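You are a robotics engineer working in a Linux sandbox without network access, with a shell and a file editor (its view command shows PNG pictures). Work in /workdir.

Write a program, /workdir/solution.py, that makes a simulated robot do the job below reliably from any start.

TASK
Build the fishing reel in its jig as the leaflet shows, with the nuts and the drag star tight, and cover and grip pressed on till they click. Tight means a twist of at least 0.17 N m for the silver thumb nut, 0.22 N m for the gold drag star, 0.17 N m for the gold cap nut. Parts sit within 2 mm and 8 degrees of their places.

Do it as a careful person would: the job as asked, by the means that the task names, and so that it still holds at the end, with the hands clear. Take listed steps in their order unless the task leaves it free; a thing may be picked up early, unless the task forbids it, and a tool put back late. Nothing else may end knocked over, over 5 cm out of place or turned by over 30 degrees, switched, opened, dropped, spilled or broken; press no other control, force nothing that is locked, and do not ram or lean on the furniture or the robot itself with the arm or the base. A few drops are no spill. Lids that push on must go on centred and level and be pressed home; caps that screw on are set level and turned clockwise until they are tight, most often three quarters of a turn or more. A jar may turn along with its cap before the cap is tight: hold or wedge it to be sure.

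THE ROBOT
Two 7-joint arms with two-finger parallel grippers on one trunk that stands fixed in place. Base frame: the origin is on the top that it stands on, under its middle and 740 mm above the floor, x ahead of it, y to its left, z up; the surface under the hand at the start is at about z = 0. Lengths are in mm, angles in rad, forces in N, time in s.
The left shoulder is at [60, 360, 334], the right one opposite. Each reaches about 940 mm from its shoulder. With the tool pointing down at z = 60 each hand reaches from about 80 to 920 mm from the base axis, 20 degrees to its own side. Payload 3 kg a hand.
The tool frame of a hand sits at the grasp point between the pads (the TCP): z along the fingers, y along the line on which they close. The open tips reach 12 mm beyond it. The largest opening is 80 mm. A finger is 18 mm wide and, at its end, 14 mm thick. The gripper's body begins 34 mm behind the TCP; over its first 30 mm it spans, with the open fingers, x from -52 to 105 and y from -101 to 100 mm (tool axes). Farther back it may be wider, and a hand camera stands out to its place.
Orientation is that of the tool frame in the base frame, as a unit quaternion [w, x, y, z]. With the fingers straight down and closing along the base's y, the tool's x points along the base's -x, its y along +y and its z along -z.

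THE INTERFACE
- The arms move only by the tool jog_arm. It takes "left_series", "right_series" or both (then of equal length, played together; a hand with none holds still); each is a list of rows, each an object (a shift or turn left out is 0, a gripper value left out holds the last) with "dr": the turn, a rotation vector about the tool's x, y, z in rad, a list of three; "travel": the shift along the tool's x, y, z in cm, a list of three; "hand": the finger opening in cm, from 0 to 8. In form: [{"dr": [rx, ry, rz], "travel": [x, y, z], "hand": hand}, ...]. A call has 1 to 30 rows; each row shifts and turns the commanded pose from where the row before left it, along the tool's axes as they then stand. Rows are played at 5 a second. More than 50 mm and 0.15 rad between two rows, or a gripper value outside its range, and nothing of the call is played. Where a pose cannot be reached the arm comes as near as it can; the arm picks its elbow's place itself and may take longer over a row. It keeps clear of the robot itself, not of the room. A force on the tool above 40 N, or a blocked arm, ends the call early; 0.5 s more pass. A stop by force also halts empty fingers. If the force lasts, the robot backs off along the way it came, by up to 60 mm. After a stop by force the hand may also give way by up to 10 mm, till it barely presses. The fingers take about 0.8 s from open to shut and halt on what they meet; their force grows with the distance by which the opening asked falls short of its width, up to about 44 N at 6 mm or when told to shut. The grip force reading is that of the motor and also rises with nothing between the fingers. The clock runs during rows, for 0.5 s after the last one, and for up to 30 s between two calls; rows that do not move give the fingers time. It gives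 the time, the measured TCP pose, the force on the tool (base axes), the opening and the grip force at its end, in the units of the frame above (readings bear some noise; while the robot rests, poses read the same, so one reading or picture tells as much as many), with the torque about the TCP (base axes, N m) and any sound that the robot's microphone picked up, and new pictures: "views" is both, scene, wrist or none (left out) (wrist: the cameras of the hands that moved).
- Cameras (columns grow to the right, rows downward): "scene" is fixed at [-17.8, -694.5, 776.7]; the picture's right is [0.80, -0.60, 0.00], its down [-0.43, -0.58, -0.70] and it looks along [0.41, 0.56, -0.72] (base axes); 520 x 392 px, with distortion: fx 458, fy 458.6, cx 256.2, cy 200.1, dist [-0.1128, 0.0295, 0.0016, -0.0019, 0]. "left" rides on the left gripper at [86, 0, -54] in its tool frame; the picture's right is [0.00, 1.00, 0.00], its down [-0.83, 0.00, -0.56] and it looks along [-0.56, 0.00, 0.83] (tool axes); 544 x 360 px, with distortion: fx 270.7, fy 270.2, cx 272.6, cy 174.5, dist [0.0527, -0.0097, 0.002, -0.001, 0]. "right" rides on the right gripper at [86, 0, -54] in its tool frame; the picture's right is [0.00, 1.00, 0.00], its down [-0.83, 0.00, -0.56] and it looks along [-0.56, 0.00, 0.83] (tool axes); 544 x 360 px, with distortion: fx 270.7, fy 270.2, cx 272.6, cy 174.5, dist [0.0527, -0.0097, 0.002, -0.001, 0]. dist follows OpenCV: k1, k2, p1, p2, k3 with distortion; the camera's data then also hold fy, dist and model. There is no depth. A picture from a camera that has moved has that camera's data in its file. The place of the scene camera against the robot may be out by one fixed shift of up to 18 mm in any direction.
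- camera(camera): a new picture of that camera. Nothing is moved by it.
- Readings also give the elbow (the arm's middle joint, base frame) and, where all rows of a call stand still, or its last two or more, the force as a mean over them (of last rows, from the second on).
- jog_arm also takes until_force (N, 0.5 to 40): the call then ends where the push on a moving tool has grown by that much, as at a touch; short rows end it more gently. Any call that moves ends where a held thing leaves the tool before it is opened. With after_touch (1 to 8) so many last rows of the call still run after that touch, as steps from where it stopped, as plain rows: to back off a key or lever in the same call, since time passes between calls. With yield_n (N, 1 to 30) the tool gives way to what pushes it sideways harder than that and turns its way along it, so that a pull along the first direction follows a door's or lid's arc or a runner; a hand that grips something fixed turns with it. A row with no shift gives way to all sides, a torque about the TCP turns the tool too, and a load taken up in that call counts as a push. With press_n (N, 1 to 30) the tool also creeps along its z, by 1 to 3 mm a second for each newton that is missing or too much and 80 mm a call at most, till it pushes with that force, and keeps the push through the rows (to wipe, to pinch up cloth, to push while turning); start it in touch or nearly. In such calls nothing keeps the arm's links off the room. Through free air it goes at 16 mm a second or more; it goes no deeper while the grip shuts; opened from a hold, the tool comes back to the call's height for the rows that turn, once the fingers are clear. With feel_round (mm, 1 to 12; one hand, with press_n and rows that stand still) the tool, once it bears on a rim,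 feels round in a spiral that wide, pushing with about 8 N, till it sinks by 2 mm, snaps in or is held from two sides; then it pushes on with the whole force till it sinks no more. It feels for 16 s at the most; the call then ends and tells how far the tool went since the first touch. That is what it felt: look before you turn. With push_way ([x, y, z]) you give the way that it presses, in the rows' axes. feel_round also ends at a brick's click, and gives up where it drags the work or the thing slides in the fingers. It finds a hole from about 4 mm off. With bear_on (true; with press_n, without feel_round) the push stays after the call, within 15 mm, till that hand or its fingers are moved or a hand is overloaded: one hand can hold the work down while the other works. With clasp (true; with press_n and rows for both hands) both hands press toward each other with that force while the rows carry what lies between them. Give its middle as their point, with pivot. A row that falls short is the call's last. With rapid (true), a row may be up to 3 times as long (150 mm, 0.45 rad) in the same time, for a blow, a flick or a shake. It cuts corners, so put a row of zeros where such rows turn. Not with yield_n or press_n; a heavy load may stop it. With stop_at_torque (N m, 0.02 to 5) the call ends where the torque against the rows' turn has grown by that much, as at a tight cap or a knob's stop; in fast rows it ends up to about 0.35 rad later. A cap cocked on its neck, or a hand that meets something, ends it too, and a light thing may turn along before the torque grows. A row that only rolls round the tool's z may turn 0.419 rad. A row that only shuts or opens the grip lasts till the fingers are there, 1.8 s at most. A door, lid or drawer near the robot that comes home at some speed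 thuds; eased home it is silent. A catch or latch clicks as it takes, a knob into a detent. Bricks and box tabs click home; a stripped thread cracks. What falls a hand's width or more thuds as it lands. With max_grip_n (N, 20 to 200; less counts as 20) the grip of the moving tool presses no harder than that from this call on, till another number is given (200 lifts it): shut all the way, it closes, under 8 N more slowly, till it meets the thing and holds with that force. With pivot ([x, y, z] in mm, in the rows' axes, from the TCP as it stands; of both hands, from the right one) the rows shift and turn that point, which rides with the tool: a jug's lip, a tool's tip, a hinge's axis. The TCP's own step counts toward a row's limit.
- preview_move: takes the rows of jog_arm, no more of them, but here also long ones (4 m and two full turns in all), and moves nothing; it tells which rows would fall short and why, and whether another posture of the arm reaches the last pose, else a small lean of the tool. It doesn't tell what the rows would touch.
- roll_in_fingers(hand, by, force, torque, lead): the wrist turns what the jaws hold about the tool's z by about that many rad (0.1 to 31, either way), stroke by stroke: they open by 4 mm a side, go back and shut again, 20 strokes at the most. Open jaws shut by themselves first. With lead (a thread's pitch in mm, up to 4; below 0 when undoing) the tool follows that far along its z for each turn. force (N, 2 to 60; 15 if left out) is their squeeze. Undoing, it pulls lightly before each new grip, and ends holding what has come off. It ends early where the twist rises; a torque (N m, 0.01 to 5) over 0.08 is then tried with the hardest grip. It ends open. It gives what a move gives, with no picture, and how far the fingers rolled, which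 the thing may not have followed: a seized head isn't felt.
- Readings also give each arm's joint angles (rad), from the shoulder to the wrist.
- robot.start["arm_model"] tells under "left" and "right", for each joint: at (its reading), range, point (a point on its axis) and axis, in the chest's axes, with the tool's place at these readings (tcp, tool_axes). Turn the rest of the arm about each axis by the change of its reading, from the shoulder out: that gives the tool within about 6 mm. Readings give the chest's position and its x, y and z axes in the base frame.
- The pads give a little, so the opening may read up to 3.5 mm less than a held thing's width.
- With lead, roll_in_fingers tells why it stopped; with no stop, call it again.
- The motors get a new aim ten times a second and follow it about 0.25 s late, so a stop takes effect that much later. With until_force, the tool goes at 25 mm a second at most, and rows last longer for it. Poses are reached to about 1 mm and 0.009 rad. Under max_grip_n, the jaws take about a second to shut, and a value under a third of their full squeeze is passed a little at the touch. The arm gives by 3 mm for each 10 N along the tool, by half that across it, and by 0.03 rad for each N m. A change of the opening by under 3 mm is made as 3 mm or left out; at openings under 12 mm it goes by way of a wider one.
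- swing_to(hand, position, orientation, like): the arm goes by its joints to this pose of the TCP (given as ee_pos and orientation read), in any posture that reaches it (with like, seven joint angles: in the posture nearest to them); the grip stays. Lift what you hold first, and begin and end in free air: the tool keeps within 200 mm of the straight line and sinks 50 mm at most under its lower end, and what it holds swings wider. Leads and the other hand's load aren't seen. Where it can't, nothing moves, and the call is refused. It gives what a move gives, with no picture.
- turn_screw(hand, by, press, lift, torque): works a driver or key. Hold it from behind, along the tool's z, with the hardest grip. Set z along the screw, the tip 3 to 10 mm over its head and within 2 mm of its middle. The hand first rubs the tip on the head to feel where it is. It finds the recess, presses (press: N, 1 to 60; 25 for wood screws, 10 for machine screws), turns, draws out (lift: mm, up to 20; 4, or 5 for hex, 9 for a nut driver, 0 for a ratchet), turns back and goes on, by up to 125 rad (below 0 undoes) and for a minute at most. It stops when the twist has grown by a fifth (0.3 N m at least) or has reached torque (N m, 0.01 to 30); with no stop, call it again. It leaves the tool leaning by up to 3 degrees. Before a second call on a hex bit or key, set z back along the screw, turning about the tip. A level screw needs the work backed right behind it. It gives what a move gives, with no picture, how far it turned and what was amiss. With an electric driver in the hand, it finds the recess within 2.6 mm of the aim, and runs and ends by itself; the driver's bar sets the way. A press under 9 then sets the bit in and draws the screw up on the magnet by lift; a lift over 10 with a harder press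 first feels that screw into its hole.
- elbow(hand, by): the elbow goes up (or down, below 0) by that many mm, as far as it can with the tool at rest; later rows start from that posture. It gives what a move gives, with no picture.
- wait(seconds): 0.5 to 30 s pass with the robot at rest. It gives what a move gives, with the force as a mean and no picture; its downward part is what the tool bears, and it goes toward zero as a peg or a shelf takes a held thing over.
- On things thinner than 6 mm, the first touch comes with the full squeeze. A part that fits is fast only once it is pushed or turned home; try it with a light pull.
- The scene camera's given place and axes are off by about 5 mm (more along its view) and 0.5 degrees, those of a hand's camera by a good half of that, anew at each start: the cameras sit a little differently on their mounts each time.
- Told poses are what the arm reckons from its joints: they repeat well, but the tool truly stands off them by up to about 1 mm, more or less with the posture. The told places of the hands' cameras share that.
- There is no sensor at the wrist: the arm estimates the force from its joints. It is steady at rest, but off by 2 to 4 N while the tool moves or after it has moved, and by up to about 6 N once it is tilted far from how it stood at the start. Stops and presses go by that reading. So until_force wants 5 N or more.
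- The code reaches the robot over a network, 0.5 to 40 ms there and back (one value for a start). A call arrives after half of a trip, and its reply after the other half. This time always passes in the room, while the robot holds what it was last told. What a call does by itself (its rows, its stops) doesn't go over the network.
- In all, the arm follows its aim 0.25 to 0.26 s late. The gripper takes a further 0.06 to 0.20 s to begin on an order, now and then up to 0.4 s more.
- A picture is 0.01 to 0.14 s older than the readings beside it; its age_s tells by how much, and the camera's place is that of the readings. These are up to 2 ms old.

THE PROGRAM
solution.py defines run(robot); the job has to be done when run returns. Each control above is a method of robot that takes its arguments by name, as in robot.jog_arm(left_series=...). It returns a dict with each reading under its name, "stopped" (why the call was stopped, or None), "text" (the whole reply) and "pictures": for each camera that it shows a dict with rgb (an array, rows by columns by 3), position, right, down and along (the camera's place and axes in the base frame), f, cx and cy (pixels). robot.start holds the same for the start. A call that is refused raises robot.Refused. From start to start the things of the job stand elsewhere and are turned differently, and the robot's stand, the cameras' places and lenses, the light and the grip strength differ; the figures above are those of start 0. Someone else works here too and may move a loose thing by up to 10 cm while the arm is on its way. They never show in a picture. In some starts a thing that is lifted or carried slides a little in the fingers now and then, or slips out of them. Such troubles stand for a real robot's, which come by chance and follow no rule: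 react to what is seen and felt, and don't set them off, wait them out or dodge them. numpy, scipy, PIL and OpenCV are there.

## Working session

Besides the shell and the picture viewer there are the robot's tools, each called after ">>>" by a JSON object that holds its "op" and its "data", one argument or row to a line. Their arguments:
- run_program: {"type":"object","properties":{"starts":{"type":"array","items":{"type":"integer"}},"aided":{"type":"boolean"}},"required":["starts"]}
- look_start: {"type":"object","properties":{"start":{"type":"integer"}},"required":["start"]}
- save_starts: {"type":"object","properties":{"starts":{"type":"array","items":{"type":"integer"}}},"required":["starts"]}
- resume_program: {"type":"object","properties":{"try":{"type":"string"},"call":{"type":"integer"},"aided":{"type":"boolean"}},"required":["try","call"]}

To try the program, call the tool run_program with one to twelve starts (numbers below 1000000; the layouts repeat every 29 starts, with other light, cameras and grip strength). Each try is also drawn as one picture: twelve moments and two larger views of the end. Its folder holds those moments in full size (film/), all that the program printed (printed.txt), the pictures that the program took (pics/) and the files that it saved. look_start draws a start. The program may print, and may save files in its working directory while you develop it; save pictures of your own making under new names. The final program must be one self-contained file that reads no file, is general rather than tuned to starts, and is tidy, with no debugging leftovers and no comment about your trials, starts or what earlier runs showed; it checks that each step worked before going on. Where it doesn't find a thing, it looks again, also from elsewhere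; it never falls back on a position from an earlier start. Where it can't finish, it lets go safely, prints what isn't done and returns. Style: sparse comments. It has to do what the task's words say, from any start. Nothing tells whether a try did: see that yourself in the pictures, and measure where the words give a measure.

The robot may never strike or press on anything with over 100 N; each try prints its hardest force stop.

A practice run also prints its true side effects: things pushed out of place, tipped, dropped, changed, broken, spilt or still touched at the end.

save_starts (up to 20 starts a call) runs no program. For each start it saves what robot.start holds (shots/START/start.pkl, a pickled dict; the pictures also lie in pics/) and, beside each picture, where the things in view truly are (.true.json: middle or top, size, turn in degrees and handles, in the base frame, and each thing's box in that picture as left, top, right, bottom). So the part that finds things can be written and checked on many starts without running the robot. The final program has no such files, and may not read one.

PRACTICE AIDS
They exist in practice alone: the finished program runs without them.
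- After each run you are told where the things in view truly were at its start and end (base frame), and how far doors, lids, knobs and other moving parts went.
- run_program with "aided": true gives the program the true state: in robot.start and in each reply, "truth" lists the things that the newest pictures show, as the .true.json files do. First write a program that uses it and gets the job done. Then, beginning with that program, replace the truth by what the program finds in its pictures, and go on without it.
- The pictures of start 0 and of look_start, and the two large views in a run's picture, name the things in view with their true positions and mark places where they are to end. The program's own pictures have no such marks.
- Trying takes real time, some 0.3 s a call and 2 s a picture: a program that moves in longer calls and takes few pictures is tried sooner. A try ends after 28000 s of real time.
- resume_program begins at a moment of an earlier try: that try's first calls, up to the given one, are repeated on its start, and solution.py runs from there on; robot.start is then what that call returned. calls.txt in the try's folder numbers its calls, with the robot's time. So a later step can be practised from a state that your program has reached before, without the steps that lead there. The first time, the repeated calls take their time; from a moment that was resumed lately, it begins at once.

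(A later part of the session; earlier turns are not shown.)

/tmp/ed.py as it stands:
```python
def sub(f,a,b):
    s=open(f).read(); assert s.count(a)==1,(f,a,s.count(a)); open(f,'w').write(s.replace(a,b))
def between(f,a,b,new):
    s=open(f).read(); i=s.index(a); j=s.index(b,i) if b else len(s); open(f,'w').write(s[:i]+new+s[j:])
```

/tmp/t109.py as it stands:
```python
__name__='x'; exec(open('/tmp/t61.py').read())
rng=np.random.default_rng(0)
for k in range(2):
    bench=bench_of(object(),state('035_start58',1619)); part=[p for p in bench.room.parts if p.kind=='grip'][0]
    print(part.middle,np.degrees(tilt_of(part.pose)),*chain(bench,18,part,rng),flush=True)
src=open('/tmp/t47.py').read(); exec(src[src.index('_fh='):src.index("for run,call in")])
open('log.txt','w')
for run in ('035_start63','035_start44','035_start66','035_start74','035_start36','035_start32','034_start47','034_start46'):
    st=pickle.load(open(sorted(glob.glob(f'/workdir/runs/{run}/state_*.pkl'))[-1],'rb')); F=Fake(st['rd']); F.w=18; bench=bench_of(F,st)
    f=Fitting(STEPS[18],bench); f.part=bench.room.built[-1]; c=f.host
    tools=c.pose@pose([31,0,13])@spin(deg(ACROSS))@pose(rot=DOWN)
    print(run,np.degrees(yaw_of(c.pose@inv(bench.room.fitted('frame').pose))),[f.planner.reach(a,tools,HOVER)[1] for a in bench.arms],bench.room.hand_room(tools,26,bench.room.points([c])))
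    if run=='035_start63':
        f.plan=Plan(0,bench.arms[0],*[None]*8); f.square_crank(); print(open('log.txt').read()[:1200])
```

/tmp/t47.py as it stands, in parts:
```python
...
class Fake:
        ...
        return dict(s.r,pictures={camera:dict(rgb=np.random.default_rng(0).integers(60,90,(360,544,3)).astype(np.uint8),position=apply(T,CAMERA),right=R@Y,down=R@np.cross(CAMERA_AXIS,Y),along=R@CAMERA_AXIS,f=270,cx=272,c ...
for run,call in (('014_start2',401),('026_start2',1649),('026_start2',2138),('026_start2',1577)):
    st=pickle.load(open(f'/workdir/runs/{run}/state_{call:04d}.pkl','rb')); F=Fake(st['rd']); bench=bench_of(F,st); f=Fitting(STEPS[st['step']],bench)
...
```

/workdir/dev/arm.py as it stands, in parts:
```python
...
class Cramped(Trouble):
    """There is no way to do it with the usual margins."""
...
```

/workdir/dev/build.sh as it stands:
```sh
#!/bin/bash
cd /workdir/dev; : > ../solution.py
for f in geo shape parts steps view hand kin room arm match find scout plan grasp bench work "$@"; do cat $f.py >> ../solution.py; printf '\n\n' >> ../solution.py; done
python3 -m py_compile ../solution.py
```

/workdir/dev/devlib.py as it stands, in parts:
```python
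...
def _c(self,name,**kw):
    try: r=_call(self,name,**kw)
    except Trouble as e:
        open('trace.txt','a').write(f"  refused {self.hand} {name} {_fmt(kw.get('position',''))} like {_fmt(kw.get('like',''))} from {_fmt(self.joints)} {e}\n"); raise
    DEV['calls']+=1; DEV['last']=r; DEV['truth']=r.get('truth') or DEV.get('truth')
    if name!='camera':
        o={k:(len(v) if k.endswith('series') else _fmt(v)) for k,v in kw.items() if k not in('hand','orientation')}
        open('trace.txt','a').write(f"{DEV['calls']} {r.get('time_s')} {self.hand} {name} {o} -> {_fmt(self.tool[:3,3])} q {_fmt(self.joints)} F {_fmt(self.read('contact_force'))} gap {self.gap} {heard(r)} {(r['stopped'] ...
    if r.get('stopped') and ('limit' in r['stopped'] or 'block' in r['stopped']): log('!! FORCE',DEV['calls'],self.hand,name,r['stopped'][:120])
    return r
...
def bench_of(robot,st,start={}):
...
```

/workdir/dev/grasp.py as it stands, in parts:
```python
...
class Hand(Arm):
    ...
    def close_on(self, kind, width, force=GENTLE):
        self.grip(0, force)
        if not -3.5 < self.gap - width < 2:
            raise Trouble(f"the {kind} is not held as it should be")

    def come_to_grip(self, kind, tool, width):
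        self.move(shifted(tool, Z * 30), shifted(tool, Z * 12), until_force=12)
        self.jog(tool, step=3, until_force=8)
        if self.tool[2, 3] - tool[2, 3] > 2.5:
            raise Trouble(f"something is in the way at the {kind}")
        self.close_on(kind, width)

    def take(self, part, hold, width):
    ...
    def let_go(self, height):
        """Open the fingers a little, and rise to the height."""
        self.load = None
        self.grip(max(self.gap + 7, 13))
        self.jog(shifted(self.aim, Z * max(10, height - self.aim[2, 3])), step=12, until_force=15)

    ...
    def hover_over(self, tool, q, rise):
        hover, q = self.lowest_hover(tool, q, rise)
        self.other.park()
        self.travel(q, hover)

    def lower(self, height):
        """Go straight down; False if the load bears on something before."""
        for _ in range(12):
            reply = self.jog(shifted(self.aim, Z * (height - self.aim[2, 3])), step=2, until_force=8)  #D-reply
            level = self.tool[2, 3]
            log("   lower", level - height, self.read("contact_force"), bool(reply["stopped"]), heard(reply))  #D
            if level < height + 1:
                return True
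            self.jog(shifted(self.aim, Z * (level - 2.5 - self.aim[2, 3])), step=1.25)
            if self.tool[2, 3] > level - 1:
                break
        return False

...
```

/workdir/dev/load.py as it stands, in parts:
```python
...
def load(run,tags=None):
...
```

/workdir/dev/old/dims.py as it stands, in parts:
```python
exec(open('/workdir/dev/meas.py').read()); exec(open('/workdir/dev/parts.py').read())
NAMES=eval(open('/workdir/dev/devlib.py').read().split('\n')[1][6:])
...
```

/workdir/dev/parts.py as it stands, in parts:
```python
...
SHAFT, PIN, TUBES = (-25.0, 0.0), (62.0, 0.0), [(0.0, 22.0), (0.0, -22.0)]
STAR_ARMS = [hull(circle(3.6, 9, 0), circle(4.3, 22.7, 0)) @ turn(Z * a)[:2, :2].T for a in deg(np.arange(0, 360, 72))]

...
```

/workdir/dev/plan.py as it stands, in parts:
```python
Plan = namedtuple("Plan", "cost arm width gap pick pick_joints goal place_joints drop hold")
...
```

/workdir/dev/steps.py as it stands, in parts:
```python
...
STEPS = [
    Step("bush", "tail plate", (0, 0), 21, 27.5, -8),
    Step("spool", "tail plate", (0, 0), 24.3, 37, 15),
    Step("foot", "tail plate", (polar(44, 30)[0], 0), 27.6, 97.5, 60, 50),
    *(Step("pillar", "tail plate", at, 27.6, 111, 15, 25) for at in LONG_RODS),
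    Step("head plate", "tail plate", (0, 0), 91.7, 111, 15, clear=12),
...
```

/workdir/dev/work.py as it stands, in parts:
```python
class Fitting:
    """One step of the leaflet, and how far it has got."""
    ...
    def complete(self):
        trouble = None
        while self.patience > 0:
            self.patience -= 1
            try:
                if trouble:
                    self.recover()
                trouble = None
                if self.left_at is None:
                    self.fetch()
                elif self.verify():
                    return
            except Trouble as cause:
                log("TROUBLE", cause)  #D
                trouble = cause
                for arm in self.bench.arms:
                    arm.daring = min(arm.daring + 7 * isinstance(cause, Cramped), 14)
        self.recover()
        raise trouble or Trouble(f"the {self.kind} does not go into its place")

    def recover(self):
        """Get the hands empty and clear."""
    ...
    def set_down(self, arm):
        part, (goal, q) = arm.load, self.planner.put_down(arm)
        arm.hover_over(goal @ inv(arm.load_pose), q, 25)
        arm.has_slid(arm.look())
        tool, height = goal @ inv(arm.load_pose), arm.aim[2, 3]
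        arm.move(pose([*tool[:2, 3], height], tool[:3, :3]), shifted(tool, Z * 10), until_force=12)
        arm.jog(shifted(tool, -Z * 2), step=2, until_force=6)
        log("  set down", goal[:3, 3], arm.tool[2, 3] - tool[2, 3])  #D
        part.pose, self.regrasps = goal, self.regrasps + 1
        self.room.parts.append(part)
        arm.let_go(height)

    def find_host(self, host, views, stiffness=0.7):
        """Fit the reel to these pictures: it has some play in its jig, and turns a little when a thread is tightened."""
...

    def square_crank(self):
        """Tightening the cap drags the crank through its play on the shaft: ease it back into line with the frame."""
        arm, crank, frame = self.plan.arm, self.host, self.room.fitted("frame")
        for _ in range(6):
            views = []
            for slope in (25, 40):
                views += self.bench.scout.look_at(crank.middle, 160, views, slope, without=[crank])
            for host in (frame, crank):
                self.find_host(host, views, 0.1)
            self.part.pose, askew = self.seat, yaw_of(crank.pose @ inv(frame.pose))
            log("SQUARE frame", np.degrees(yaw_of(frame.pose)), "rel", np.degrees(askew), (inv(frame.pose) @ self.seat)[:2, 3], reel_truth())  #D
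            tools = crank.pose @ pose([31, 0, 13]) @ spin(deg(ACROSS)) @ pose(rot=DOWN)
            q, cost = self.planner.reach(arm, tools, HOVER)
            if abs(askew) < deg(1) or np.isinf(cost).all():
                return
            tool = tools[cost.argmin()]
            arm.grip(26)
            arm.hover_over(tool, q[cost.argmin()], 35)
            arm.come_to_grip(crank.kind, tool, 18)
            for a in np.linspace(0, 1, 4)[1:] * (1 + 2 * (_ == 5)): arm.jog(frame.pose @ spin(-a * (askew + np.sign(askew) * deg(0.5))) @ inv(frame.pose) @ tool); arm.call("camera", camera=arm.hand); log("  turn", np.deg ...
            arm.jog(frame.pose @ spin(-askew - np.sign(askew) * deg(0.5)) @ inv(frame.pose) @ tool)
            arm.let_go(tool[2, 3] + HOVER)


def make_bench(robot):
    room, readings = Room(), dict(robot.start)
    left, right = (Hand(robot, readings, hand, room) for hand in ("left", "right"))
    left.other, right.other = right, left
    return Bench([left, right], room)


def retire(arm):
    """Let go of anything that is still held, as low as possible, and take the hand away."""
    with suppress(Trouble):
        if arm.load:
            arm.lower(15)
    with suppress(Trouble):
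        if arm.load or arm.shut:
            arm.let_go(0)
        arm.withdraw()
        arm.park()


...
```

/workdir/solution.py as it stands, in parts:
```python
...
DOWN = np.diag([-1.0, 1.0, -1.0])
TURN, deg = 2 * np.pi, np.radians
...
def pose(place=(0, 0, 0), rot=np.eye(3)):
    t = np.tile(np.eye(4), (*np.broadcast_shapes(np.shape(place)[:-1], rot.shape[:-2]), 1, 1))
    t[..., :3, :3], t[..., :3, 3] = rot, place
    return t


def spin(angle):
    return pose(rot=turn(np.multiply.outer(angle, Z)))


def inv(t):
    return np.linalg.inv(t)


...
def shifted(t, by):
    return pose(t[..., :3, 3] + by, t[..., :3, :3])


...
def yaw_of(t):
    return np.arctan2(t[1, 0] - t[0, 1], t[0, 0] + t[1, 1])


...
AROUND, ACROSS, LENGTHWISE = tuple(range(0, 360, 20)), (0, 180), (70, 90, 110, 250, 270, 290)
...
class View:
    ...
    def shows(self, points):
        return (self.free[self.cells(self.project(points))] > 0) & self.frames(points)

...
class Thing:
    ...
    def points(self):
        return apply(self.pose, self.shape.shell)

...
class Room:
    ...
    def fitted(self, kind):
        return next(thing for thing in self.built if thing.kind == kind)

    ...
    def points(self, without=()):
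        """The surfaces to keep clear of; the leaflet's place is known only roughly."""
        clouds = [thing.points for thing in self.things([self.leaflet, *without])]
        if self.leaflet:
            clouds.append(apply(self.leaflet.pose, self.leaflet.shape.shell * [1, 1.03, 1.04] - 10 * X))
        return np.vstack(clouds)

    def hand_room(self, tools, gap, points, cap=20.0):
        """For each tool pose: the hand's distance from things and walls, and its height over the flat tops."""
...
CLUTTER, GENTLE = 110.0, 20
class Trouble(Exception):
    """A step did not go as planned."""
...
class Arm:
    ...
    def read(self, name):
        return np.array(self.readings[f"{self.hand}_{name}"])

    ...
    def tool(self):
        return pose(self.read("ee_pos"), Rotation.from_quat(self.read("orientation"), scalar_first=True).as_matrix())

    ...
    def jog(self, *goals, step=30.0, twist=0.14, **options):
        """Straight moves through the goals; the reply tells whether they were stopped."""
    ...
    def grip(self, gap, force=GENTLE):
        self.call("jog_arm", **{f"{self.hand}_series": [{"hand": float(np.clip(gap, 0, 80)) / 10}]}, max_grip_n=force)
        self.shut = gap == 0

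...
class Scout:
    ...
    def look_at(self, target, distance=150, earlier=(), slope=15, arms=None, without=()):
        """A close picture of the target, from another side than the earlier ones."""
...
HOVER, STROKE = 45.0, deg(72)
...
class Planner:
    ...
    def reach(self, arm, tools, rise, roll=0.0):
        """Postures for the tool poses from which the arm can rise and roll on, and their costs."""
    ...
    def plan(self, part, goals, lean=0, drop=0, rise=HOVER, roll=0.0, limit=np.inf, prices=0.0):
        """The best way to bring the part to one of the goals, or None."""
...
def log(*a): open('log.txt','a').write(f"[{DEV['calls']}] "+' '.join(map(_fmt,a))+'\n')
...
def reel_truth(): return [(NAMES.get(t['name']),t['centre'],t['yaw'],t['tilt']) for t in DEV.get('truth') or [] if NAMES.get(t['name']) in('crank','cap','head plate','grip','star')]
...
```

```bash
cd /workdir/dev; mkdir -p old/b037; cp *.py old/b037/; python3 - <<'EOF'
exec(open('/tmp/ed.py').read())
f='work.py'
between(f,'    def square_crank(self):','\n\ndef make_bench','''    def crank_angle(self):
        """By how much close pictures show the crank to point past the foot."""
        crank, frame, views = self.host, self.room.fitted("frame"), []
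        for slope in (25, 40):
            views += self.bench.scout.look_at(crank.middle, 160, views, slope, without=[crank])
        if not views:
            raise Trouble("the crank cannot be looked at")
        for host in (frame, crank):
            self.find_host(host, views, 0.1)
        self.part.pose = self.seat
        log("SQUARE frame", np.degrees(yaw_of(frame.pose)), "rel", np.degrees(yaw_of(crank.pose @ inv(frame.pose))), (inv(frame.pose) @ self.seat)[:2, 3], reel_truth())  #D
        return yaw_of(crank.pose @ inv(frame.pose))

    def square_crank(self):
        """The cap drags the crank through its play on the shaft, which takes the grip off its place: ease it back."""
        arm, crank, frame = self.plan.arm, self.host, self.room.fitted("frame")
        holds, askew, spring = pose([31, 0, 13]) @ spin(deg(ACROSS)) @ pose(rot=DOWN), self.crank_angle(), deg(2)
        for _ in range(4):
            q, cost = self.planner.reach(arm, crank.pose @ holds, HOVER)
            if abs(askew) < deg(1) or np.isinf(cost).all():
                break
            hold, way = holds[cost.argmin()], -np.sign(askew)
            play = way * JIG_PLAY - yaw_of(frame.pose @ inv(self.room.jig.pose))
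            at_stop = frame.pose @ spin(play) @ inv(frame.pose) @ crank.pose
            arm.grip(26)
            arm.hover_over(crank.pose @ hold, q[cost.argmin()], 35)
            arm.come_to_grip(crank.kind, crank.pose @ hold, 18, 44)
            arm.jog(at_stop @ hold, at_stop @ spin(way * spring - askew) @ hold, twist=0.015)
            arm.let_go(arm.aim[2, 3] + HOVER)
            askew = self.crank_angle()
            spring = np.clip(spring - way * askew, 0, deg(6))
        return askew
''')
sub(f,'''        with suppress(Trouble):
            fitting.square_crank()
        print("The reel is built.")
    except Exception as trouble:
        print(f"Stopped: {trouble}. Not fitted: {', '.join(step.kind for step in todo)}.")
''','''        print(f"The reel is built, with the crank {abs(np.degrees(fitting.square_crank())):.1f} degrees off its line.")
    except Exception as trouble:
        print(f"Stopped: {trouble}. Not done: {', '.join(step.kind for step in todo) or 'lining up the crank'}.")
''')
sub(f,'''        arm.jog(shifted(tool, -Z * 2), step=2, until_force=6)
''','''        under_tips = self.room.hand_room(tool[None], arm.gap, self.room.points())[1][0]
        arm.jog(shifted(tool, -Z * min(2, under_tips - 0.5)), step=2, until_force=6)
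''')
sub(f,'''                trouble = cause
''','''                print(f"Fitting the {self.kind}: {cause}. Trying again.")
                trouble = cause
''')
sub('grasp.py','def come_to_grip(self, kind, tool, width):','def come_to_grip(self, kind, tool, width, force=GENTLE):')
sub('grasp.py','        self.close_on(kind, width)\n','        self.close_on(kind, width, force)\n')
sub('parts.py','STAR_ARMS =','JIG_PLAY = deg(3.3)\nSTAR_ARMS =')
EOF
cat > final.sh <<'EOF'
#!/bin/bash
cd /workdir/dev; ./build.sh
python3 - <<'PY'
import re
out=[]
for l in open('/workdir/solution.py').read().split('\n'):
    if l.endswith('#D'): continue
    if l.endswith('#D-reply'): l=l.replace('reply = ','').replace('  #D-reply','')
    out.append(l)
open('/workdir/solution.py','w').write(open('/workdir/dev/head.txt').read()+re.sub(r'\n{4,}','\n\n\n','\n'.join(out)).rstrip()+'\n')
PY
python3 -m py_compile ../solution.py
EOF
cat > head.txt <<'EOF'
"""Builds the boat reel in its jig, step by step as its leaflet shows.

The hand cameras find the jig and the loose parts by fitting models of their shapes to the pictures. For each step a
planner chooses an arm and a hold (with a stop on the bench where the part has to be turned or handed over), the part is
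put on, screwed tight or pressed home, and close pictures must show it on its seat before the next step begins.
Lengths are in mm; poses are 4 x 4 matrices in the base frame.
"""
EOF
chmod +x final.sh; ./final.sh; wc ../solution.py; sed -n '/^def lattice/,/^class Chain/p' ../solution.py | grep -vE '^\s+"[a-z ]+": \[' | head -330 | tail -325 | awk 'length<135' | head -190
```

```text
  2285  14862 121934 ../solution.py
OUTLOOKS = np.array([[np.sqrt(1 - z * z) * np.cos(2.39996 * i), np.sqrt(1 - z * z) * np.sin(2.39996 * i), z]
                     for i, z in enumerate(np.linspace(-1, 1, 240))])


def circle(r, x=0.0, y=0.0):
    a = np.linspace(0, TURN, int(np.clip(4 * r, 20, 120)), endpoint=False)
    return np.c_[x + r * np.cos(a), y + r * np.sin(a)]


def oblong(dx, dy, x=0.0, y=0.0):
    return np.array([[-dx, -dy], [dx, -dy], [dx, dy], [-dx, dy]]) / 2 + [x, y]


def hull(*outlines):
    return cv2.convexHull(np.vstack(outlines).astype(np.float32))[:, 0].astype(float)


def prism(material, outline, foot, top):
    return material, outline, np.array([[0.0, foot], [0.0, top]])


def lathe(material, *profile, at=(0.0, 0.0)):
    """A turned body from (radius, height) pairs, bottom first."""
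    widest = max(r for r, _ in profile)
    return material, circle(widest, *at), np.array(profile, float) - [widest, 0]


def rod(material, radius, foot, top, at=(0.0, 0.0)):
    return lathe(material, (radius, foot), (radius, top), at=at)


class Shape:
    """A body made of upright convex solids; one without a material cuts a hole."""

    def __init__(self, *solids, cell=0.5, detail=90):
        self.cell, self.detail, self.slab = cell, detail, int(solids[0][0] == WOOD)
        self.clouds = [np.vstack([np.c_[o + grow * unit(o - o.mean(0)), np.full(len(o), z)] for grow, z in profile[k:k + 2]])
                       for material, o, profile in solids if material is not None for k in range(len(profile) - 1)]
        corners = np.vstack(self.clouds)
        wrapping = ConvexHull(corners)
        self.corners, self.facets = corners[wrapping.vertices], np.unique(wrapping.equations.round(3), axis=0)
        self.low, self.high = corners.min(0), corners.max(0)
        self.middle, self.radius = (self.low + self.high) / 2, np.linalg.norm(self.high - self.low) / 2
        self.origin = self.low - 2 * cell
        self.grid = np.full(np.ceil((self.high - self.low) / cell).astype(int) + 4, -1, np.int8)
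        x, y, z = (self.origin[i] + (np.arange(n) + 0.5) * cell for i, n in enumerate(self.grid.shape))
        rows = []
        for material, outline, profile in solids:
            sides = np.c_[np.roll(outline, -1, 0) - outline, np.zeros(len(outline))]
            normals = unit(np.cross(sides, Z))
            outside = reduce(np.maximum, ((x[:, None] - p[0]) * n[0] + (y - p[1]) * n[1] for p, n in zip(outline, normals)))
            grown = np.interp(z, profile[:, 1], profile[:, 0], -np.inf, -np.inf)
            self.grid[outside[..., None] < grown] = -1 if material is None else material
            rows += self.edges_of(outline, sides, normals, profile, -1 if material is None else 1)
        self.keep_open_edges(np.array(rows))
        self.sample_skin()
        self.sketches = {}

    @cached_property
    def centroid(self):
        return self.origin + (np.argwhere(self.grid >= 0).mean(0) + 0.5) * self.cell

    @cached_property
    def rests(self):
        """The directions that point down when the body lies still on a flat top."""
        normals, levels = self.facets[:, :3], self.facets[:, 3]
        feet = self.centroid - (normals @ self.centroid + levels)[:, None] * normals
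        return unit(normals[(feet @ normals.T + levels).max(1) < 0.05])

    def material(self, points):
        index = np.clip(((points - self.origin) / self.cell).astype(int), 0, np.array(self.grid.shape) - 1)
        return self.grid[index[..., 0], index[..., 1], index[..., 2]]

    def edges_of(self, outline, sides, normals, profile, sign):
        """Rows of point, tangent, the two faces' normals, sharpness and length."""
        def spread(length):
            n = max(1, round(length / (3 * self.cell)))
            return [((i + 0.5) / n, length / n) for i in range(n)]

        rises = np.diff(profile, axis=0)
        slopes = np.vstack([[0, -1], unit(rises[:, ::-1] * [1, -1]), [0, 1]])
        rows, round_one = [], np.ptp(profile[:, 0]) > 0
        for start, side, normal, before in zip(np.c_[outline, 0 * outline[:, 0]], sides, normals, np.roll(normals, 1, 0)):
            faces, last = (sign * slopes @ [n, Z] for n in (normal, before))
            for k, level in enumerate(profile @ [normal, Z]):
                size = 1 + round_one * profile[k, 0] / (np.ptp(outline[:, 0]) / 2)
                rows += [[*(start + t * side + level), *unit(side), *faces[k], *faces[k + 1], 1, length * size]
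                         for t, length in spread(np.linalg.norm(side))]
            for k in np.flatnonzero(rises[:, 1] > 0):
                foot, way = np.array([profile[k], rises[k]]) @ [unit(normal + before), Z]
                rows += [[*(start + foot + t * way), *unit(way), *faces[k + 1], *last[k + 1], normal @ before < 0.75, length]
                         for t, length in spread(np.linalg.norm(way))]
        return rows

    def keep_open_edges(self, rows):
        point, a, b, sharp = rows[:, :3], rows[:, 6:9].copy(), rows[:, 9:12].copy(), rows[:, 12] > 0
        lap = np.where(sharp, (a * b).sum(1), 0)[:, None]
        a, b = (1.3 * self.cell * (p - lap * q) / (1 - lap ** 2) for p, q in ((a, b), (b, a)))
        around = np.array([self.material(point + i * a + j * b) for i in (-1, 1) for j in (-1, 1)])
        count = (around >= 0).sum(0)
        for which, odd_one, flip in ((3, around[1] < 0, 6), (3, around[2] < 0, 9), (1, around[1] >= 0, 9), (1, around[2] >= 0, 6)):
            rows[(count == which) & odd_one & sharp, flip:flip + 3] *= -1
        mixed = (count == 2) & (around.max(0) != np.where(around < 0, 9, around).min(0))
        keep = np.where(sharp, (count % 2 == 1) | mixed, (around[0] >= 0) & (around[3] < 0))
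        self.point, self.tangent, self.face_a, self.face_b = np.split(rows[keep, :12], 4, 1)
        self.sharp, self.length, self.inner = sharp[keep], rows[keep, 13], (sharp & (count > 1))[keep]

    def sample_skin(self):
        solid = self.grid >= 0
        points = self.origin + (np.argwhere(solid & ~ndimage.binary_erosion(solid)) + 0.5) * self.cell
        spacing = max(1.5, self.cell * np.sqrt(len(points) / 1500))
        mixed = np.random.default_rng(0).permutation(len(points))
        _, keep, count = np.unique(points[mixed] // spacing, axis=0, return_index=True, return_counts=True)
        self.skin, self.skin_area = points[mixed[keep]], count * self.cell ** 2
        offsets = np.argwhere(np.ones((5, 5, 5))) - 2
        self.skin_normal = unit((self.material(self.skin[:, None] + offsets * self.cell) < 0) @ offsets.astype(float))
        self.skin_material = self.material(self.skin)
        rims = self.point[self.sharp & ~self.inner]
        shell = np.vstack([rims[np.unique(rims // (4 * self.cell), axis=0, return_index=True)[1]],
                           self.skin[np.unique(self.skin // 3.5, axis=0, return_index=True)[1]]])
        self.shell = shell[shell[:, 2] > self.clouds[0][:, 2].max() + 1] if self.slab else shell

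    def hides(self, points, eye):
        """Whether the body stands between these points and the eye, all in its own frame."""
        way = unit(eye - points)
        with np.errstate(divide="ignore", invalid="ignore"):
            a, b = (self.low - points) / way, (self.high - points) / way
        near = np.maximum(np.nanmax(np.minimum(a, b), 1), 0)
        far = np.minimum(np.nanmin(np.maximum(a, b), 1), np.linalg.norm(eye - points, axis=1))
        hit = near < far
        if hit.any():
            steps = np.linspace(0, 1, int(np.clip((far - near)[hit].max() / 1.5, 3, 60)))
            along = near[hit, None] + (far - near)[hit, None] * steps
            hit[hit] = (self.material(points[hit, None] + along[..., None] * way[hit, None]) >= 0).any(1)
        return hit

    def seen_edges(self, eye):
        """The edge points in view, and which of them lie on an outline."""
        way = eye - self.point
        a, b = (way * self.face_a).sum(1) > 0, (way * self.face_b).sum(1) > 0
        index = np.flatnonzero(np.where(self.inner, a & b, np.where(self.sharp, a | b, a != b)))
        off = self.point[index] + 1.6 * self.cell * unit(self.face_a[index] + self.face_b[index])
        index = index[~self.hides(off, eye)]
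        return index, (a != b)[index]

    def seen_skin(self, eye):
        """The skin points in view, and the area that each one shows."""
        facing = (unit(eye - self.skin) * self.skin_normal).sum(1)
        index = np.flatnonzero(facing > 0.1)
        index = index[~self.hides(self.skin[index] + 2.5 * self.cell * self.skin_normal[index], eye)]
        return index, (facing * self.skin_area)[index]

    def sketch(self, outlook):
        """A few skin and edge points as seen from one of the outlooks: point, normal or tangent, material, weight."""
        if outlook not in self.sketches:
            eye, rows = self.middle + (250 + self.radius) * OUTLOOKS[outlook], []
            skin, area = self.seen_skin(eye)
            edges, outline = self.seen_edges(eye)
            length = self.length[edges] * np.linalg.norm(np.cross(self.tangent[edges], OUTLOOKS[outlook]), axis=1)
            for table, weight in ((np.c_[self.skin, self.skin_normal, self.skin_material][skin], area),
                                  (np.c_[self.point, self.tangent, self.length][edges], length * 3 * self.cell * (1 + outline))):
                picks = np.searchsorted(np.cumsum(weight), (np.arange(self.detail) + 0.5) / self.detail * weight.sum())
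                rows.append(np.c_[table[picks], np.full(self.detail, weight.sum() / self.detail)])
            self.sketches[outlook] = np.vstack(rows).astype(np.float32)
        return self.sketches[outlook]


def polar(r, angle):
    return r * np.cos(deg(angle)), r * np.sin(deg(angle))


LONG_RODS, SHORT_RODS = [polar(44, 110), polar(44, -110)], [polar(44, 30), polar(44, -30)]
SHAFT, PIN, TUBES = (-25.0, 0.0), (62.0, 0.0), [(0.0, 22.0), (0.0, -22.0)]
JIG_PLAY = deg(3.3)
STAR_ARMS = [hull(circle(3.6, 9, 0), circle(4.3, 22.7, 0)) @ turn(Z * a)[:2, :2].T for a in deg(np.arange(0, 360, 72))]


def bore(top, at=(0.0, 0.0), radius=3.1, chamfer=1.5):
    return lathe(None, (radius + chamfer, 0), (radius, chamfer), (radius, top - chamfer), (radius + chamfer, top), at=at)


HEAD_PLATE = [rod(BLACK, 52, 0, 10), rod(GOLD, 52, 4, 6), rod(SILVER, 6, 10, 59, SHAFT),
              prism(SILVER, oblong(7.8, 5.8, *SHAFT), 59, 66), rod(SILVER, 2.8, 66, 75, SHAFT)]
TAIL_PLATE = [rod(BLACK, 51.8, 18, 27), rod(None, 7.8, 20, 27), *(rod(SILVER, 2.7, 27, 110, at) for at in LONG_RODS),
              *(rod(SILVER, 2.7, 27, 97.5, at) for at in SHORT_RODS)]
SOLIDS = {
              rod(BRAID, 28.7, 10.2, 61.5), lathe(None, (28.3, 62.7), (34, 67)),
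              lathe(SILVER, (7.2, 62.7), (7.2, 71.8), (3.1, 71.8), (3.1, 91.5))],
             prism(SILVER, oblong(12, 20, 11), 24, 40), prism(SILVER, oblong(3.5, 91.5, 17.7), 23, 41),
             *(bore(64, at) for at in TUBES)],
```

```bash
cd /workdir; cat > /tmp/lint.py <<'EOF'
import ast,symtable,builtins,re,collections
src=open('/workdir/solution.py').read(); tree=ast.parse(src)
top=symtable.symtable(src,'s','exec'); G={s.get_name() for s in top.get_symbols() if s.is_assigned() or s.is_imported() or s.is_namespace()}
def walk(t):
    for s in t.get_symbols():
        if s.is_global() and s.is_referenced() and s.get_name() not in G and not hasattr(builtins,s.get_name()): print('UNDEFINED',t.get_name(),s.get_name())
    for c in t.get_children(): walk(c)
walk(top)
W=collections.Counter(re.findall(r'\w+',src))
print('unused globals',[g for g in G if W[g]<2])
loads={n.attr for n in ast.walk(tree) if isinstance(n,ast.Attribute) and isinstance(n.ctx,ast.Load)}
print('unused attrs',{n.attr for n in ast.walk(tree) if isinstance(n,ast.Attribute) and isinstance(n.ctx,ast.Store)}-loads)
names={n.id for n in ast.walk(tree) if isinstance(n,ast.Name) and isinstance(n.ctx,ast.Load)}
print('never loaded',[g for g in G if g not in names])
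for f in ast.walk(tree):
    if isinstance(f,ast.FunctionDef):
        if f.name not in loads|names and not f.name.startswith('__'): print('unused func',f.name)
        st={n.id for n in ast.walk(f) if isinstance(n,ast.Name) and isinstance(n.ctx,ast.Store)}|{a.arg for a in f.args.args}
        ld={n.id for n in ast.walk(f) if isinstance(n,ast.Name) and isinstance(n.ctx,ast.Load)}
        if st-ld-{'_','self'}: print('unused local',f.name,st-ld-{'_','self'})
print('max line',max(map(len,src.split('\n'))),sum(len(l)>130 for l in src.split('\n')))
EOF
python3 /tmp/lint.py; grep -nE '#|truth|open\(|pickle|DEV|print\(|time\.' solution.py | cut -c1-190; cat dev/shape.py dev/view.py dev/hand.py dev/kin.py dev/match.py dev/find.py | grep '"""' | cut -c1-170
```

```text
unused globals ['run']
unused attrs set()
never loaded ['run']
unused local likelier {'row'}
unused func run
max line 140 10
328:# A line along which the pads may close on a part, and the directions from which they may do so.
353:# The leaflet's steps. Heights of the part's underside over the bench: where it ends, and where it meets its host's rim.
354:# It comes down from `clear` mm over that rim, with the hand leaning by about `lean`, and may fall the last `drop` mm.
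376:# Pitch, and the squeeze at which the pads slip on the part at nearly twice the twist that it needs.
537:# Boxes in the tool frame: middle, half sizes, pitch. A finger's y counts from its pad.
1638:# How far the hand moves with a sideways push on a thread, in mm for each newton.
1988:                print(f"Fitting the {self.kind}: {cause}. Trying again.")
2281:        print(f"The reel is built, with the crank {abs(np.degrees(fitting.square_crank())):.1f} degrees off its line.")
2283:        print(f"Stopped: {trouble}. Not done: {', '.join(step.kind for step in todo) or 'lining up the crank'}.")
    """A turned body from (radius, height) pairs, bottom first."""
    """A body made of upright convex solids; one without a material cuts a hole."""
        """The directions that point down when the body lies still on a flat top."""
        """Rows of point, tangent, the two faces' normals, sharpness and length."""
        """Whether the body stands between these points and the eye, all in its own frame."""
        """The edge points in view, and which of them lie on an outline."""
        """The skin points in view, and the area that each one shows."""
        """A few skin and edge points as seen from one of the outlooks: point, normal or tangent, material, weight."""
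    """The camera's colour cast, read from the open grey fingers in the picture's corners."""
    """One picture of a hand camera."""
        """Row and column of each pixel; those outside the picture get its rim, which is never free."""
        """Whether balls round these points reach into the picture."""
        """Blank the outline of a convex cloud of points."""
        """Leave out the pixels of these things, or only of their pieces that may hide the target."""
        """Per pixel, from -100 to 100: each material facing up and facing aside, then edges of 8 slants."""
        """Distance along each normal to the likeliest edge, and how strong that edge is."""
    """Distance of points in the tool frame from the hand."""
    """The arm as balls: the first 6 stand with the base, then come upper arm, elbow, forearm and wrist."""
    """Tool poses whose camera looks at the target, sloping from the vertical."""
    """Kinematics of one arm, for batches of postures."""
        """Tool poses, and the place and axis of each joint."""
        """Postures with the hand turned about its own z, and the wrist's distance from its stops."""
        """Postures for tool poses and their distance from the joint stops (below 0: out of reach)."""
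    """For each place: the evidence that the picture gives, the most it could give, and how much is in free view."""
    """Random neighbours of each place, turned about its own centre."""
    """The best place that a narrowing random search finds near the given ones, and its score."""
    """The model's edge points in view, their offsets to the picture's edges, weights, and pixels per mm of shift."""
    """Fit the model's edges to the pictures; each picture may be off by the slack, and the camera's mount may move."""
    """The corners of the mat: walls stand at its far and left sides."""
    """How well the pictures bear the thing out, and in how many of them it shows."""
    """Whether the pictures fail to bear the part out and show the bare bench in its place."""
    """How closely the model's edges lie on those of the pictures."""
    """The head plate turned about a point of its own, so that its holes lie on those in the pictures."""
    """Fit the jig and the place of one hand's camera to each other."""
    """Random resting places that put a point of the body on a pixel of its material."""
    """The pictures' evidence for each place, less a share where the body would float, sink or lean."""
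    """The part turned about its middle onto the nearest of these faces, and that face."""
    """Fit a loose part's edges; one that has nothing to lean on, or all but rests on a face, is set square."""
    """Of two fits, the better one, going mostly by the edges that they do not share."""
    """The part as it was found, or else turned in much the same space, if the pictures bear that out better."""
    """Parts that stand on their pegs on the boards: there is no doubt what they are."""
    """The likeliest place for each of these parts, among what the pictures show and nothing known explains."""
```

```bash
cd /workdir/dev; python3 - <<'EOF'
exec(open('/tmp/ed.py').read())
f='work.py'
between(f,'    def square_crank(self):','\n\ndef make_bench','''    def turn_crank(self, angle):
        """Turn the reel by its crank as far as the jig lets it, and the crank on by the angle."""
        crank, frame, holds = self.host, self.room.fitted("frame"), pose([31, 0, 13]) @ spin(deg(ACROSS)) @ pose(rot=DOWN)
        options = [(arm, *option) for arm in self.bench.arms
                   for option in zip(holds, *self.planner.reach(arm, crank.pose @ holds, HOVER))]
        arm, hold, q, cost = min(options, key=lambda option: option[-1])
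        if np.isinf(cost):
            raise Cramped("the crank cannot be taken hold of")
        play = np.sign(angle) * JIG_PLAY - yaw_of(frame.pose @ inv(self.room.jig.pose))
        at_stop = frame.pose @ spin(play) @ inv(frame.pose) @ crank.pose
        arm.grip(26)
        arm.hover_over(crank.pose @ hold, q, 35)
        arm.come_to_grip(crank.kind, crank.pose @ hold, 18, 44)
        arm.jog(at_stop @ hold, at_stop @ spin(angle) @ hold, twist=0.015)
        arm.let_go(arm.aim[2, 3] + HOVER)

    def square_crank(self):
        """The cap drags the crank through its play on the shaft, which takes the grip off its place: ease it back."""
        way, spring = 0, deg(2)
        for _ in range(6):
            try:
                askew = self.crank_angle()
                if abs(askew) < deg(1):
                    return
                way, spring = 0, np.clip(spring - way * askew, 0, deg(6))
                self.turn_crank(-askew - np.sign(askew) * spring)
                way = -np.sign(askew)
            except Trouble:
                self.recover()
        raise Trouble("the crank does not come into line")
''')
sub(f,'''        print(f"The reel is built, with the crank {abs(np.degrees(fitting.square_crank())):.1f} degrees off its line.")
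''','''        fitting.square_crank()
        print("The reel is built.")
''')
EOF
grep -n -A14 "def likelier" find.py | grep -n row; ./build.sh devlib devrun; cat > /tmp/t110.py <<'EOF'
__name__='x'; exec(open('/tmp/t61.py').read())
src=open('/tmp/t47.py').read(); exec(src[src.index('_fh='):src.index("for run,call in")])
open('log.txt','w'); open('trace.txt','w'); heard=lambda r:''
st=pickle.load(open(sorted(glob.glob(f'/workdir/runs/037_start69/state_*.pkl'))[-1],'rb')); F=Fake(st['rd']); F.w=18; bench=bench_of(F,st)
f=Fitting(STEPS[18],bench); f.part=bench.room.built[-1]; f.plan=Plan(0,bench.arms[0],*[None]*8)
try: f.square_crank()
except Trouble as e: print(e)
print(*[l[:50] for l in open('log.txt') if 'SQUARE' in l],sep='\n'); print(*[l[:200] for l in open('trace.txt')][:14],sep='')
EOF
timeout 300 python3 /tmp/t110.py; (timeout 280 python3 /tmp/t47.py 2>&1 | cut -c1-150 | grep -E "^(nut|star|cap|cover|crank|grip|Trace|\w+Error)|set down" | head)
```

```text
6:149-        for row, (points, _, weights, _, spans), (rival, *_) in zip(sums, terms, terms[::-1]):
8:151-            row += weights[own].sum(), spans[own].sum()
[4] SQUARE frame -3.17 rel 0.43 (36.38 0.71) ((hea
1 2218.7 left swing_to {'position': '(282.28 91.50 243.49)', 'like': '(0.92 -0.41 -0.00 2.72 -0.12 0.97 -0.58)'} -> (282.28 91.50 243.49) q (0.92 -0.41 -0.00 2.72 -0.12 0.97 -0.58) F (0.80 -1.20 -0.803 2218.7 left swing_to {'position': '(292.58 94.10 243.05)', 'like': '(0.85 -0.42 -0.01 2.73 0.03 0.92 -2.85)'} -> (292.58 94.10 243.05) q (0.85 -0.42 -0.01 2.73 0.03 0.92 -2.85) F (0.80 -1.20 -0.80) 
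nut 0.5206851531955118 True False
star 2.748113850908323 False False
grip 1.0593751986133533 False False
cover 4.249718289077988 False True
```

```bash
cd /workdir/dev; sed -i 's/^try: f.square_crank()/seq=iter(deg([-2.4,-2.0,1.5,0.2])); f.crank_angle=lambda: next(seq); _t=f.turn_crank; f.turn_crank=lambda a:(print(np.degrees(a)),_t(a))\ntry: f.square_crank()/; s/\[l\[:200\] for l/[l[:190]+"\\n" for l/' /tmp/t110.py; timeout 300 python3 /tmp/t110.py; ./final.sh; python3 /tmp/lint.py; cd /workdir; python3 -c "
import solution; print(solution.run)"; cp solution.py dev/final_v1.py
```

```text
4.3999999999999995
6.000000000000001
-4.0

1 2218.7 right jog_arm {'right_series': 1, 'max_grip_n': '20'} -> (320.10 -360.10 659.70) q (0.00 -0.70 -0.00 1.83 -0.00 2.01 -0.00) F (0.00 -0.80 -1.30) gap 26.0  

2 2218.7 left swing_to {'position': '(410.70 214.60 463.07)', 'like': '(0.38 -0.57 0.00 2.29 0.01 1.42 -0.67)'} -> (410.70 214.60 463.07) q (0.38 -0.57 0.00 2.29 0.01 1.42 -0.67) F (0.80 -1.
3 2218.7 left swing_to {'position': '(320.00 360.00 660.00)', 'like': '(-0.00 -0.70 0.00 1.83 0.00 2.01 -0.00)'} -> (320.00 360.00 660.00) q (-0.00 -0.70 0.00 1.83 0.00 2.01 -0.00) F (0.80 -
4 2218.7 right swing_to {'position': '(442.47 -123.56 478.62)', 'like': '(0.56 -0.35 -0.00 2.06 -0.00 1.43 0.60)'} -> (442.47 -123.56 478.62) q (0.56 -0.35 -0.00 2.06 -0.00 1.43 0.60) F (0.0
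5 2218.7 right swing_to {'position': '(289.74 99.31 248.90)', 'like': '(1.11 0.01 -0.01 2.29 -0.00 0.84 1.21)'} -> (289.74 99.31 248.90) q (1.11 0.01 -0.01 2.29 -0.00 0.84 1.21) F (0.00 -0.8
6 2218.7 right swing_to {'position': '(289.74 99.31 198.90)', 'like': '(1.11 0.09 -0.01 2.33 -0.00 0.72 1.21)'} -> (289.74 99.31 198.90) q (1.11 0.09 -0.01 2.33 -0.00 0.72 1.21) F (0.00 -0.8
7 2218.7 right jog_arm {'right_series': 2, 'until_force': '12'} -> (289.74 99.31 175.90) q (1.11 0.14 -0.01 2.34 -0.00 0.66 1.21) F (0.00 -0.80 -1.30) gap 26.0  

8 2218.7 right jog_arm {'right_series': 4, 'until_force': '8'} -> (289.74 99.31 163.90) q (1.11 0.16 -0.01 2.35 -0.00 0.63 1.21) F (0.00 -0.80 -1.30) gap 26.0  

9 2218.7 right jog_arm {'right_series': 1, 'max_grip_n': '44'} -> (289.74 99.31 163.90) q (1.11 0.16 -0.01 2.35 -0.00 0.63 1.21) F (0.00 -0.80 -1.30) gap 18.0  

10 2218.7 right jog_arm {'right_series': 14} -> (289.75 102.27 163.89) q (1.10 0.17 0.01 2.34 -0.00 0.63 1.02) F (0.00 -0.80 -1.30) gap 18.0  

11 2218.7 right jog_arm {'right_series': 1, 'max_grip_n': '20'} -> (289.75 102.27 163.89) q (1.10 0.17 0.01 2.34 -0.00 0.63 1.02) F (0.00 -0.80 -1.30) gap 25.0  

12 2218.7 right jog_arm {'right_series': 4, 'until_force': '15'} -> (289.75 102.27 208.89) q (1.10 0.08 0.01 2.32 -0.00 0.74 1.02) F (0.00 -0.80 -1.30) gap 25.0  

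13 2218.7 right jog_arm {'right_series': 1, 'max_grip_n': '20'} -> (289.75 102.27 208.89) q (1.10 0.08 0.01 2.32 -0.00 0.74 1.02) F (0.00 -0.80 -1.30) gap 26.0  

14 2218.7 right swing_to {'position': '(289.74 99.31 248.90)', 'like': '(1.11 0.01 -0.01 2.29 -0.00 0.84 1.21)'} -> (289.74 99.31 248.90) q (1.11 0.01 -0.01 2.29 -0.00 0.84 1.21) F (0.00 -0.

unused globals ['run']
unused attrs set()
never loaded ['run']
unused local likelier {'row'}
unused func run
max line 140 10
<function run at 0x7f0ba16bc040>
```

```bash
cd /workdir; ls -l --time-style=full-iso runs/036_start63/{solution.py,log.txt,film.png} runs/037_start71/{solution.py,state_0094.pkl,log.txt,film.png} runs/037_start75/{log.txt,film.png} dev/old/ctx11/work.py /tmp/t109.py | awk '{print $7,$9}'
```

```text
15:01:59.653891414 /tmp/t109.py
15:01:52.960497615 dev/old/ctx11/work.py
00:00:00.000000000 runs/036_start63/film.png
14:13:14.302022788 runs/036_start63/log.txt
13:01:20.808240338 runs/036_start63/solution.py
00:00:00.000000000 runs/037_start71/film.png
16:58:01.557578762 runs/037_start71/log.txt
15:03:34.871669371 runs/037_start71/solution.py
15:20:07.229539626 runs/037_start71/state_0094.pkl
00:00:00.000000000 runs/037_start75/film.png
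16:38:38.053631014 runs/037_start75/log.txt
```

>>> {"op": "run_program", "data": {
  "starts": [91,95,101]
}}

```text
start 91: the program ran to its end; ended at 2023 s after 1266 calls; force stops 0; side effects: none; picture: runs/038_start91/film.png
truly, at the start (base frame, mm): brass spool bush middle [274.0, 95.0, 9.0], turned -25.0 degrees; green braid spool middle [244.0, 456.0, 47.0], turned -1.0 degrees; frame pillar middle [283.0, 260.0, 42.0], turned -90.0 degrees; frame pillar middle [283.0, 205.0, 42.0], turned -90.0 degrees; reel head plate middle [155.0, 230.0, 38.0], turned 94.0 degrees; steel pinion middle [178.0, -78.0, 6.0], turned 18.0 degrees; brass main gear middle [435.0, 28.0, 5.0], turned -8.0 degrees; black drag washer middle [350.0, -140.0, 19.0], turned -90.0 degrees; steel drag washer middle [350.0, -211.0, 20.0], turned -90.0 degrees; black drag washer middle [350.0, -280.0, 19.0], turned -90.0 degrees; flanged drag sleeve middle [304.0, -349.0, 19.0], turned -113.0 degrees; crank arm middle [307.0, -189.0, 25.0], turned 96.0 degrees; silver thumb nut middle [232.0, 368.0, 7.0], turned 159.0 degrees; silver thumb nut middle [323.0, 196.0, 17.0], turned -14.0 degrees; black gear cover middle [169.0, -262.0, 13.0], turned 22.0 degrees; gold drag star middle [111.0, -92.0, 6.0], turned 3.0 degrees
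truly, at the end (base frame, mm): green braid spool middle [285.0, -1.0, 70.0], turned 48.0 degrees; reel foot middle [329.0, 2.0, 60.0], turned 94.0 degrees; frame pillar middle [268.0, 39.0, 60.0], turned -141.0 degrees; frame pillar middle [272.0, -43.0, 60.0], turned -29.0 degrees; reel head plate middle [285.0, -1.0, 129.0], turned -87.0 degrees; flanged drag sleeve middle [260.0, -2.0, 128.0], turned -113.0 degrees; crank arm middle [283.0, -1.0, 166.0], turned -87.0 degrees; silver thumb nut middle [268.0, 39.0, 109.0], turned 107.0 degrees; silver thumb nut middle [272.0, -43.0, 109.0], turned -114.0 degrees; black gear cover middle [267.0, -2.0, 114.0], turned -86.0 degrees; gold drag star middle [258.0, -3.0, 143.0], turned -163.0 degrees; gold cap nut middle [260.0, -2.0, 166.0], turned -127.0 degrees; black crank grip middle [321.0, 1.0, 175.0], turned -171.0 degrees
The reel is built.

start 95: the program ran to its end; ended at 2415 s after 1432 calls; force stops 0; side effects: none; picture: runs/038_start95/film.png
truly, at the start (base frame, mm): brass spool bush middle [230.0, 252.0, 11.0], turned -87.0 degrees; green braid spool middle [362.0, 500.0, 47.0], turned 66.0 degrees; reel foot middle [278.0, 209.0, 23.0], turned 0.0 degrees; frame pillar middle [283.0, 310.0, 42.0], turned -90.0 degrees; frame pillar middle [283.0, 255.0, 42.0], turned -90.0 degrees; reel head plate middle [586.0, 446.0, 38.0], turned -174.0 degrees; brass main gear middle [75.0, -37.0, 5.0], turned -83.0 degrees; black drag washer middle [358.0, -98.0, 19.0], turned -89.0 degrees; steel drag washer middle [359.0, -168.0, 20.0], turned -89.0 degrees; black drag washer middle [359.0, -238.0, 19.0], turned -89.0 degrees; flanged drag sleeve middle [214.0, -389.0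, 9.0], turned -13.0 degrees; crank arm middle [499.0, -280.0, 15.0], turned -18.0 degrees; silver thumb nut middle [223.0, 400.0, 7.0], turned 65.0 degrees; silver thumb nut middle [294.0, 378.0, 17.0], turned 95.0 degrees; black gear cover middle [131.0, 64.0, 13.0], turned -5.0 degrees; gold drag star middle [188.0, -221.0, 6.0], turned -93.0 degrees
truly, at the end (base frame, mm): green braid spool middle [285.0, 51.0, 70.0], turned 94.0 degrees; reel foot middle [329.0, 48.0, 60.0], turned 87.0 degrees; frame pillar middle [267.0, 11.0, 60.0], turned 165.0 degrees; reel head plate middle [285.0, 51.0, 129.0], turned -93.0 degrees; flanged drag sleeve middle [260.0, 52.0, 128.0], turned -37.0 degrees; crank arm middle [283.0, 51.0, 166.0], turned -94.0 degrees; silver thumb nut middle [268.0, 11.0, 109.0], turned -173.0 degrees; silver thumb nut middle [272.0, 93.0, 109.0], turned -80.0 degrees; black gear cover middle [267.0, 52.0, 114.0], turned -93.0 degrees; gold drag star middle [261.0, 54.0, 143.0], turned 61.0 degrees; gold cap nut middle [260.0, 53.0, 166.0], turned 88.0 degrees; black crank grip middle [321.0, 49.0, 175.0], turned 167.0 degrees
Fitting the pinion: the pinion seems to have been moved. Trying again.
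The reel is built.

start 101: the program ran to its end; ended at 2584 s after 1502 calls; force stops 0; side effects: none; picture: runs/038_start101/film.png
truly, at the start (base frame, mm): brass spool bush middle [450.0, 37.0, 8.0], turned 26.0 degrees; green braid spool middle [183.0, 504.0, 46.0], turned 139.0 degrees; reel foot middle [116.0, 181.0, 13.0], turned 95.0 degrees; frame pillar middle [267.0, 357.0, 42.0], turned -92.0 degrees; frame pillar middle [265.0, 302.0, 42.0], turned -92.0 degrees; reel head plate middle [381.0, 259.0, 48.0], turned -92.0 degrees; brass main gear middle [54.0, -234.0, 5.0], turned 129.0 degrees; black drag washer middle [355.0, -56.0, 19.0], turned -90.0 degrees; steel drag washer middle [355.0, -126.0, 20.0], turned -90.0 degrees; black drag washer middle [355.0, -196.0, 19.0], turned -90.0 degrees; flanged drag sleeve middle [414.0, -181.0, 19.0], turned 85.0 degrees; crank arm middle [359.0, -362.0, 15.0], turned -101.0 degrees; silver thumb nut middle [326.0, 541.0, 7.0], turned 91.0 degrees; silver thumb nut middle [293.0, 190.0, 9.0], turned -39.0 degrees; black gear cover middle [427.0, 135.0, 13.0], turned 8.0 degrees; gold drag star middle [173.0, -101.0, 6.0], turned -136.0 degrees
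truly, at the end (base frame, mm): green braid spool middle [285.0, 100.0, 70.0], turned 103.0 degrees; reel foot middle [330.0, 99.0, 60.0], turned 88.0 degrees; frame pillar middle [269.0, 60.0, 60.0], turned 54.0 degrees; reel head plate middle [285.0, 101.0, 129.0], turned -92.0 degrees; flanged drag sleeve middle [260.0, 101.0, 128.0], turned -57.0 degrees; crank arm middle [283.0, 101.0, 166.0], turned -92.0 degrees; silver thumb nut middle [272.0, 142.0, 109.0], turned 19.0 degrees; silver thumb nut middle [269.0, 60.0, 109.0], turned 163.0 degrees; black gear cover middle [267.0, 101.0, 114.0], turned -92.0 degrees; gold drag star middle [262.0, 102.0, 143.0], turned 25.0 degrees; gold cap nut middle [260.0, 102.0, 166.0], turned -42.0 degrees; black crank grip middle [322.0, 99.0, 175.0], turned -133.0 degrees
Fitting the pinion: the pinion seems to have been moved. Trying again.
Fitting the gear: the gear cannot be taken hold of. Trying again.
Fitting the gear: the gear cannot be taken hold of. Trying again.
Fitting the gear: the left arm did not get through: out of reach. Trying again.
The reel is built.
```

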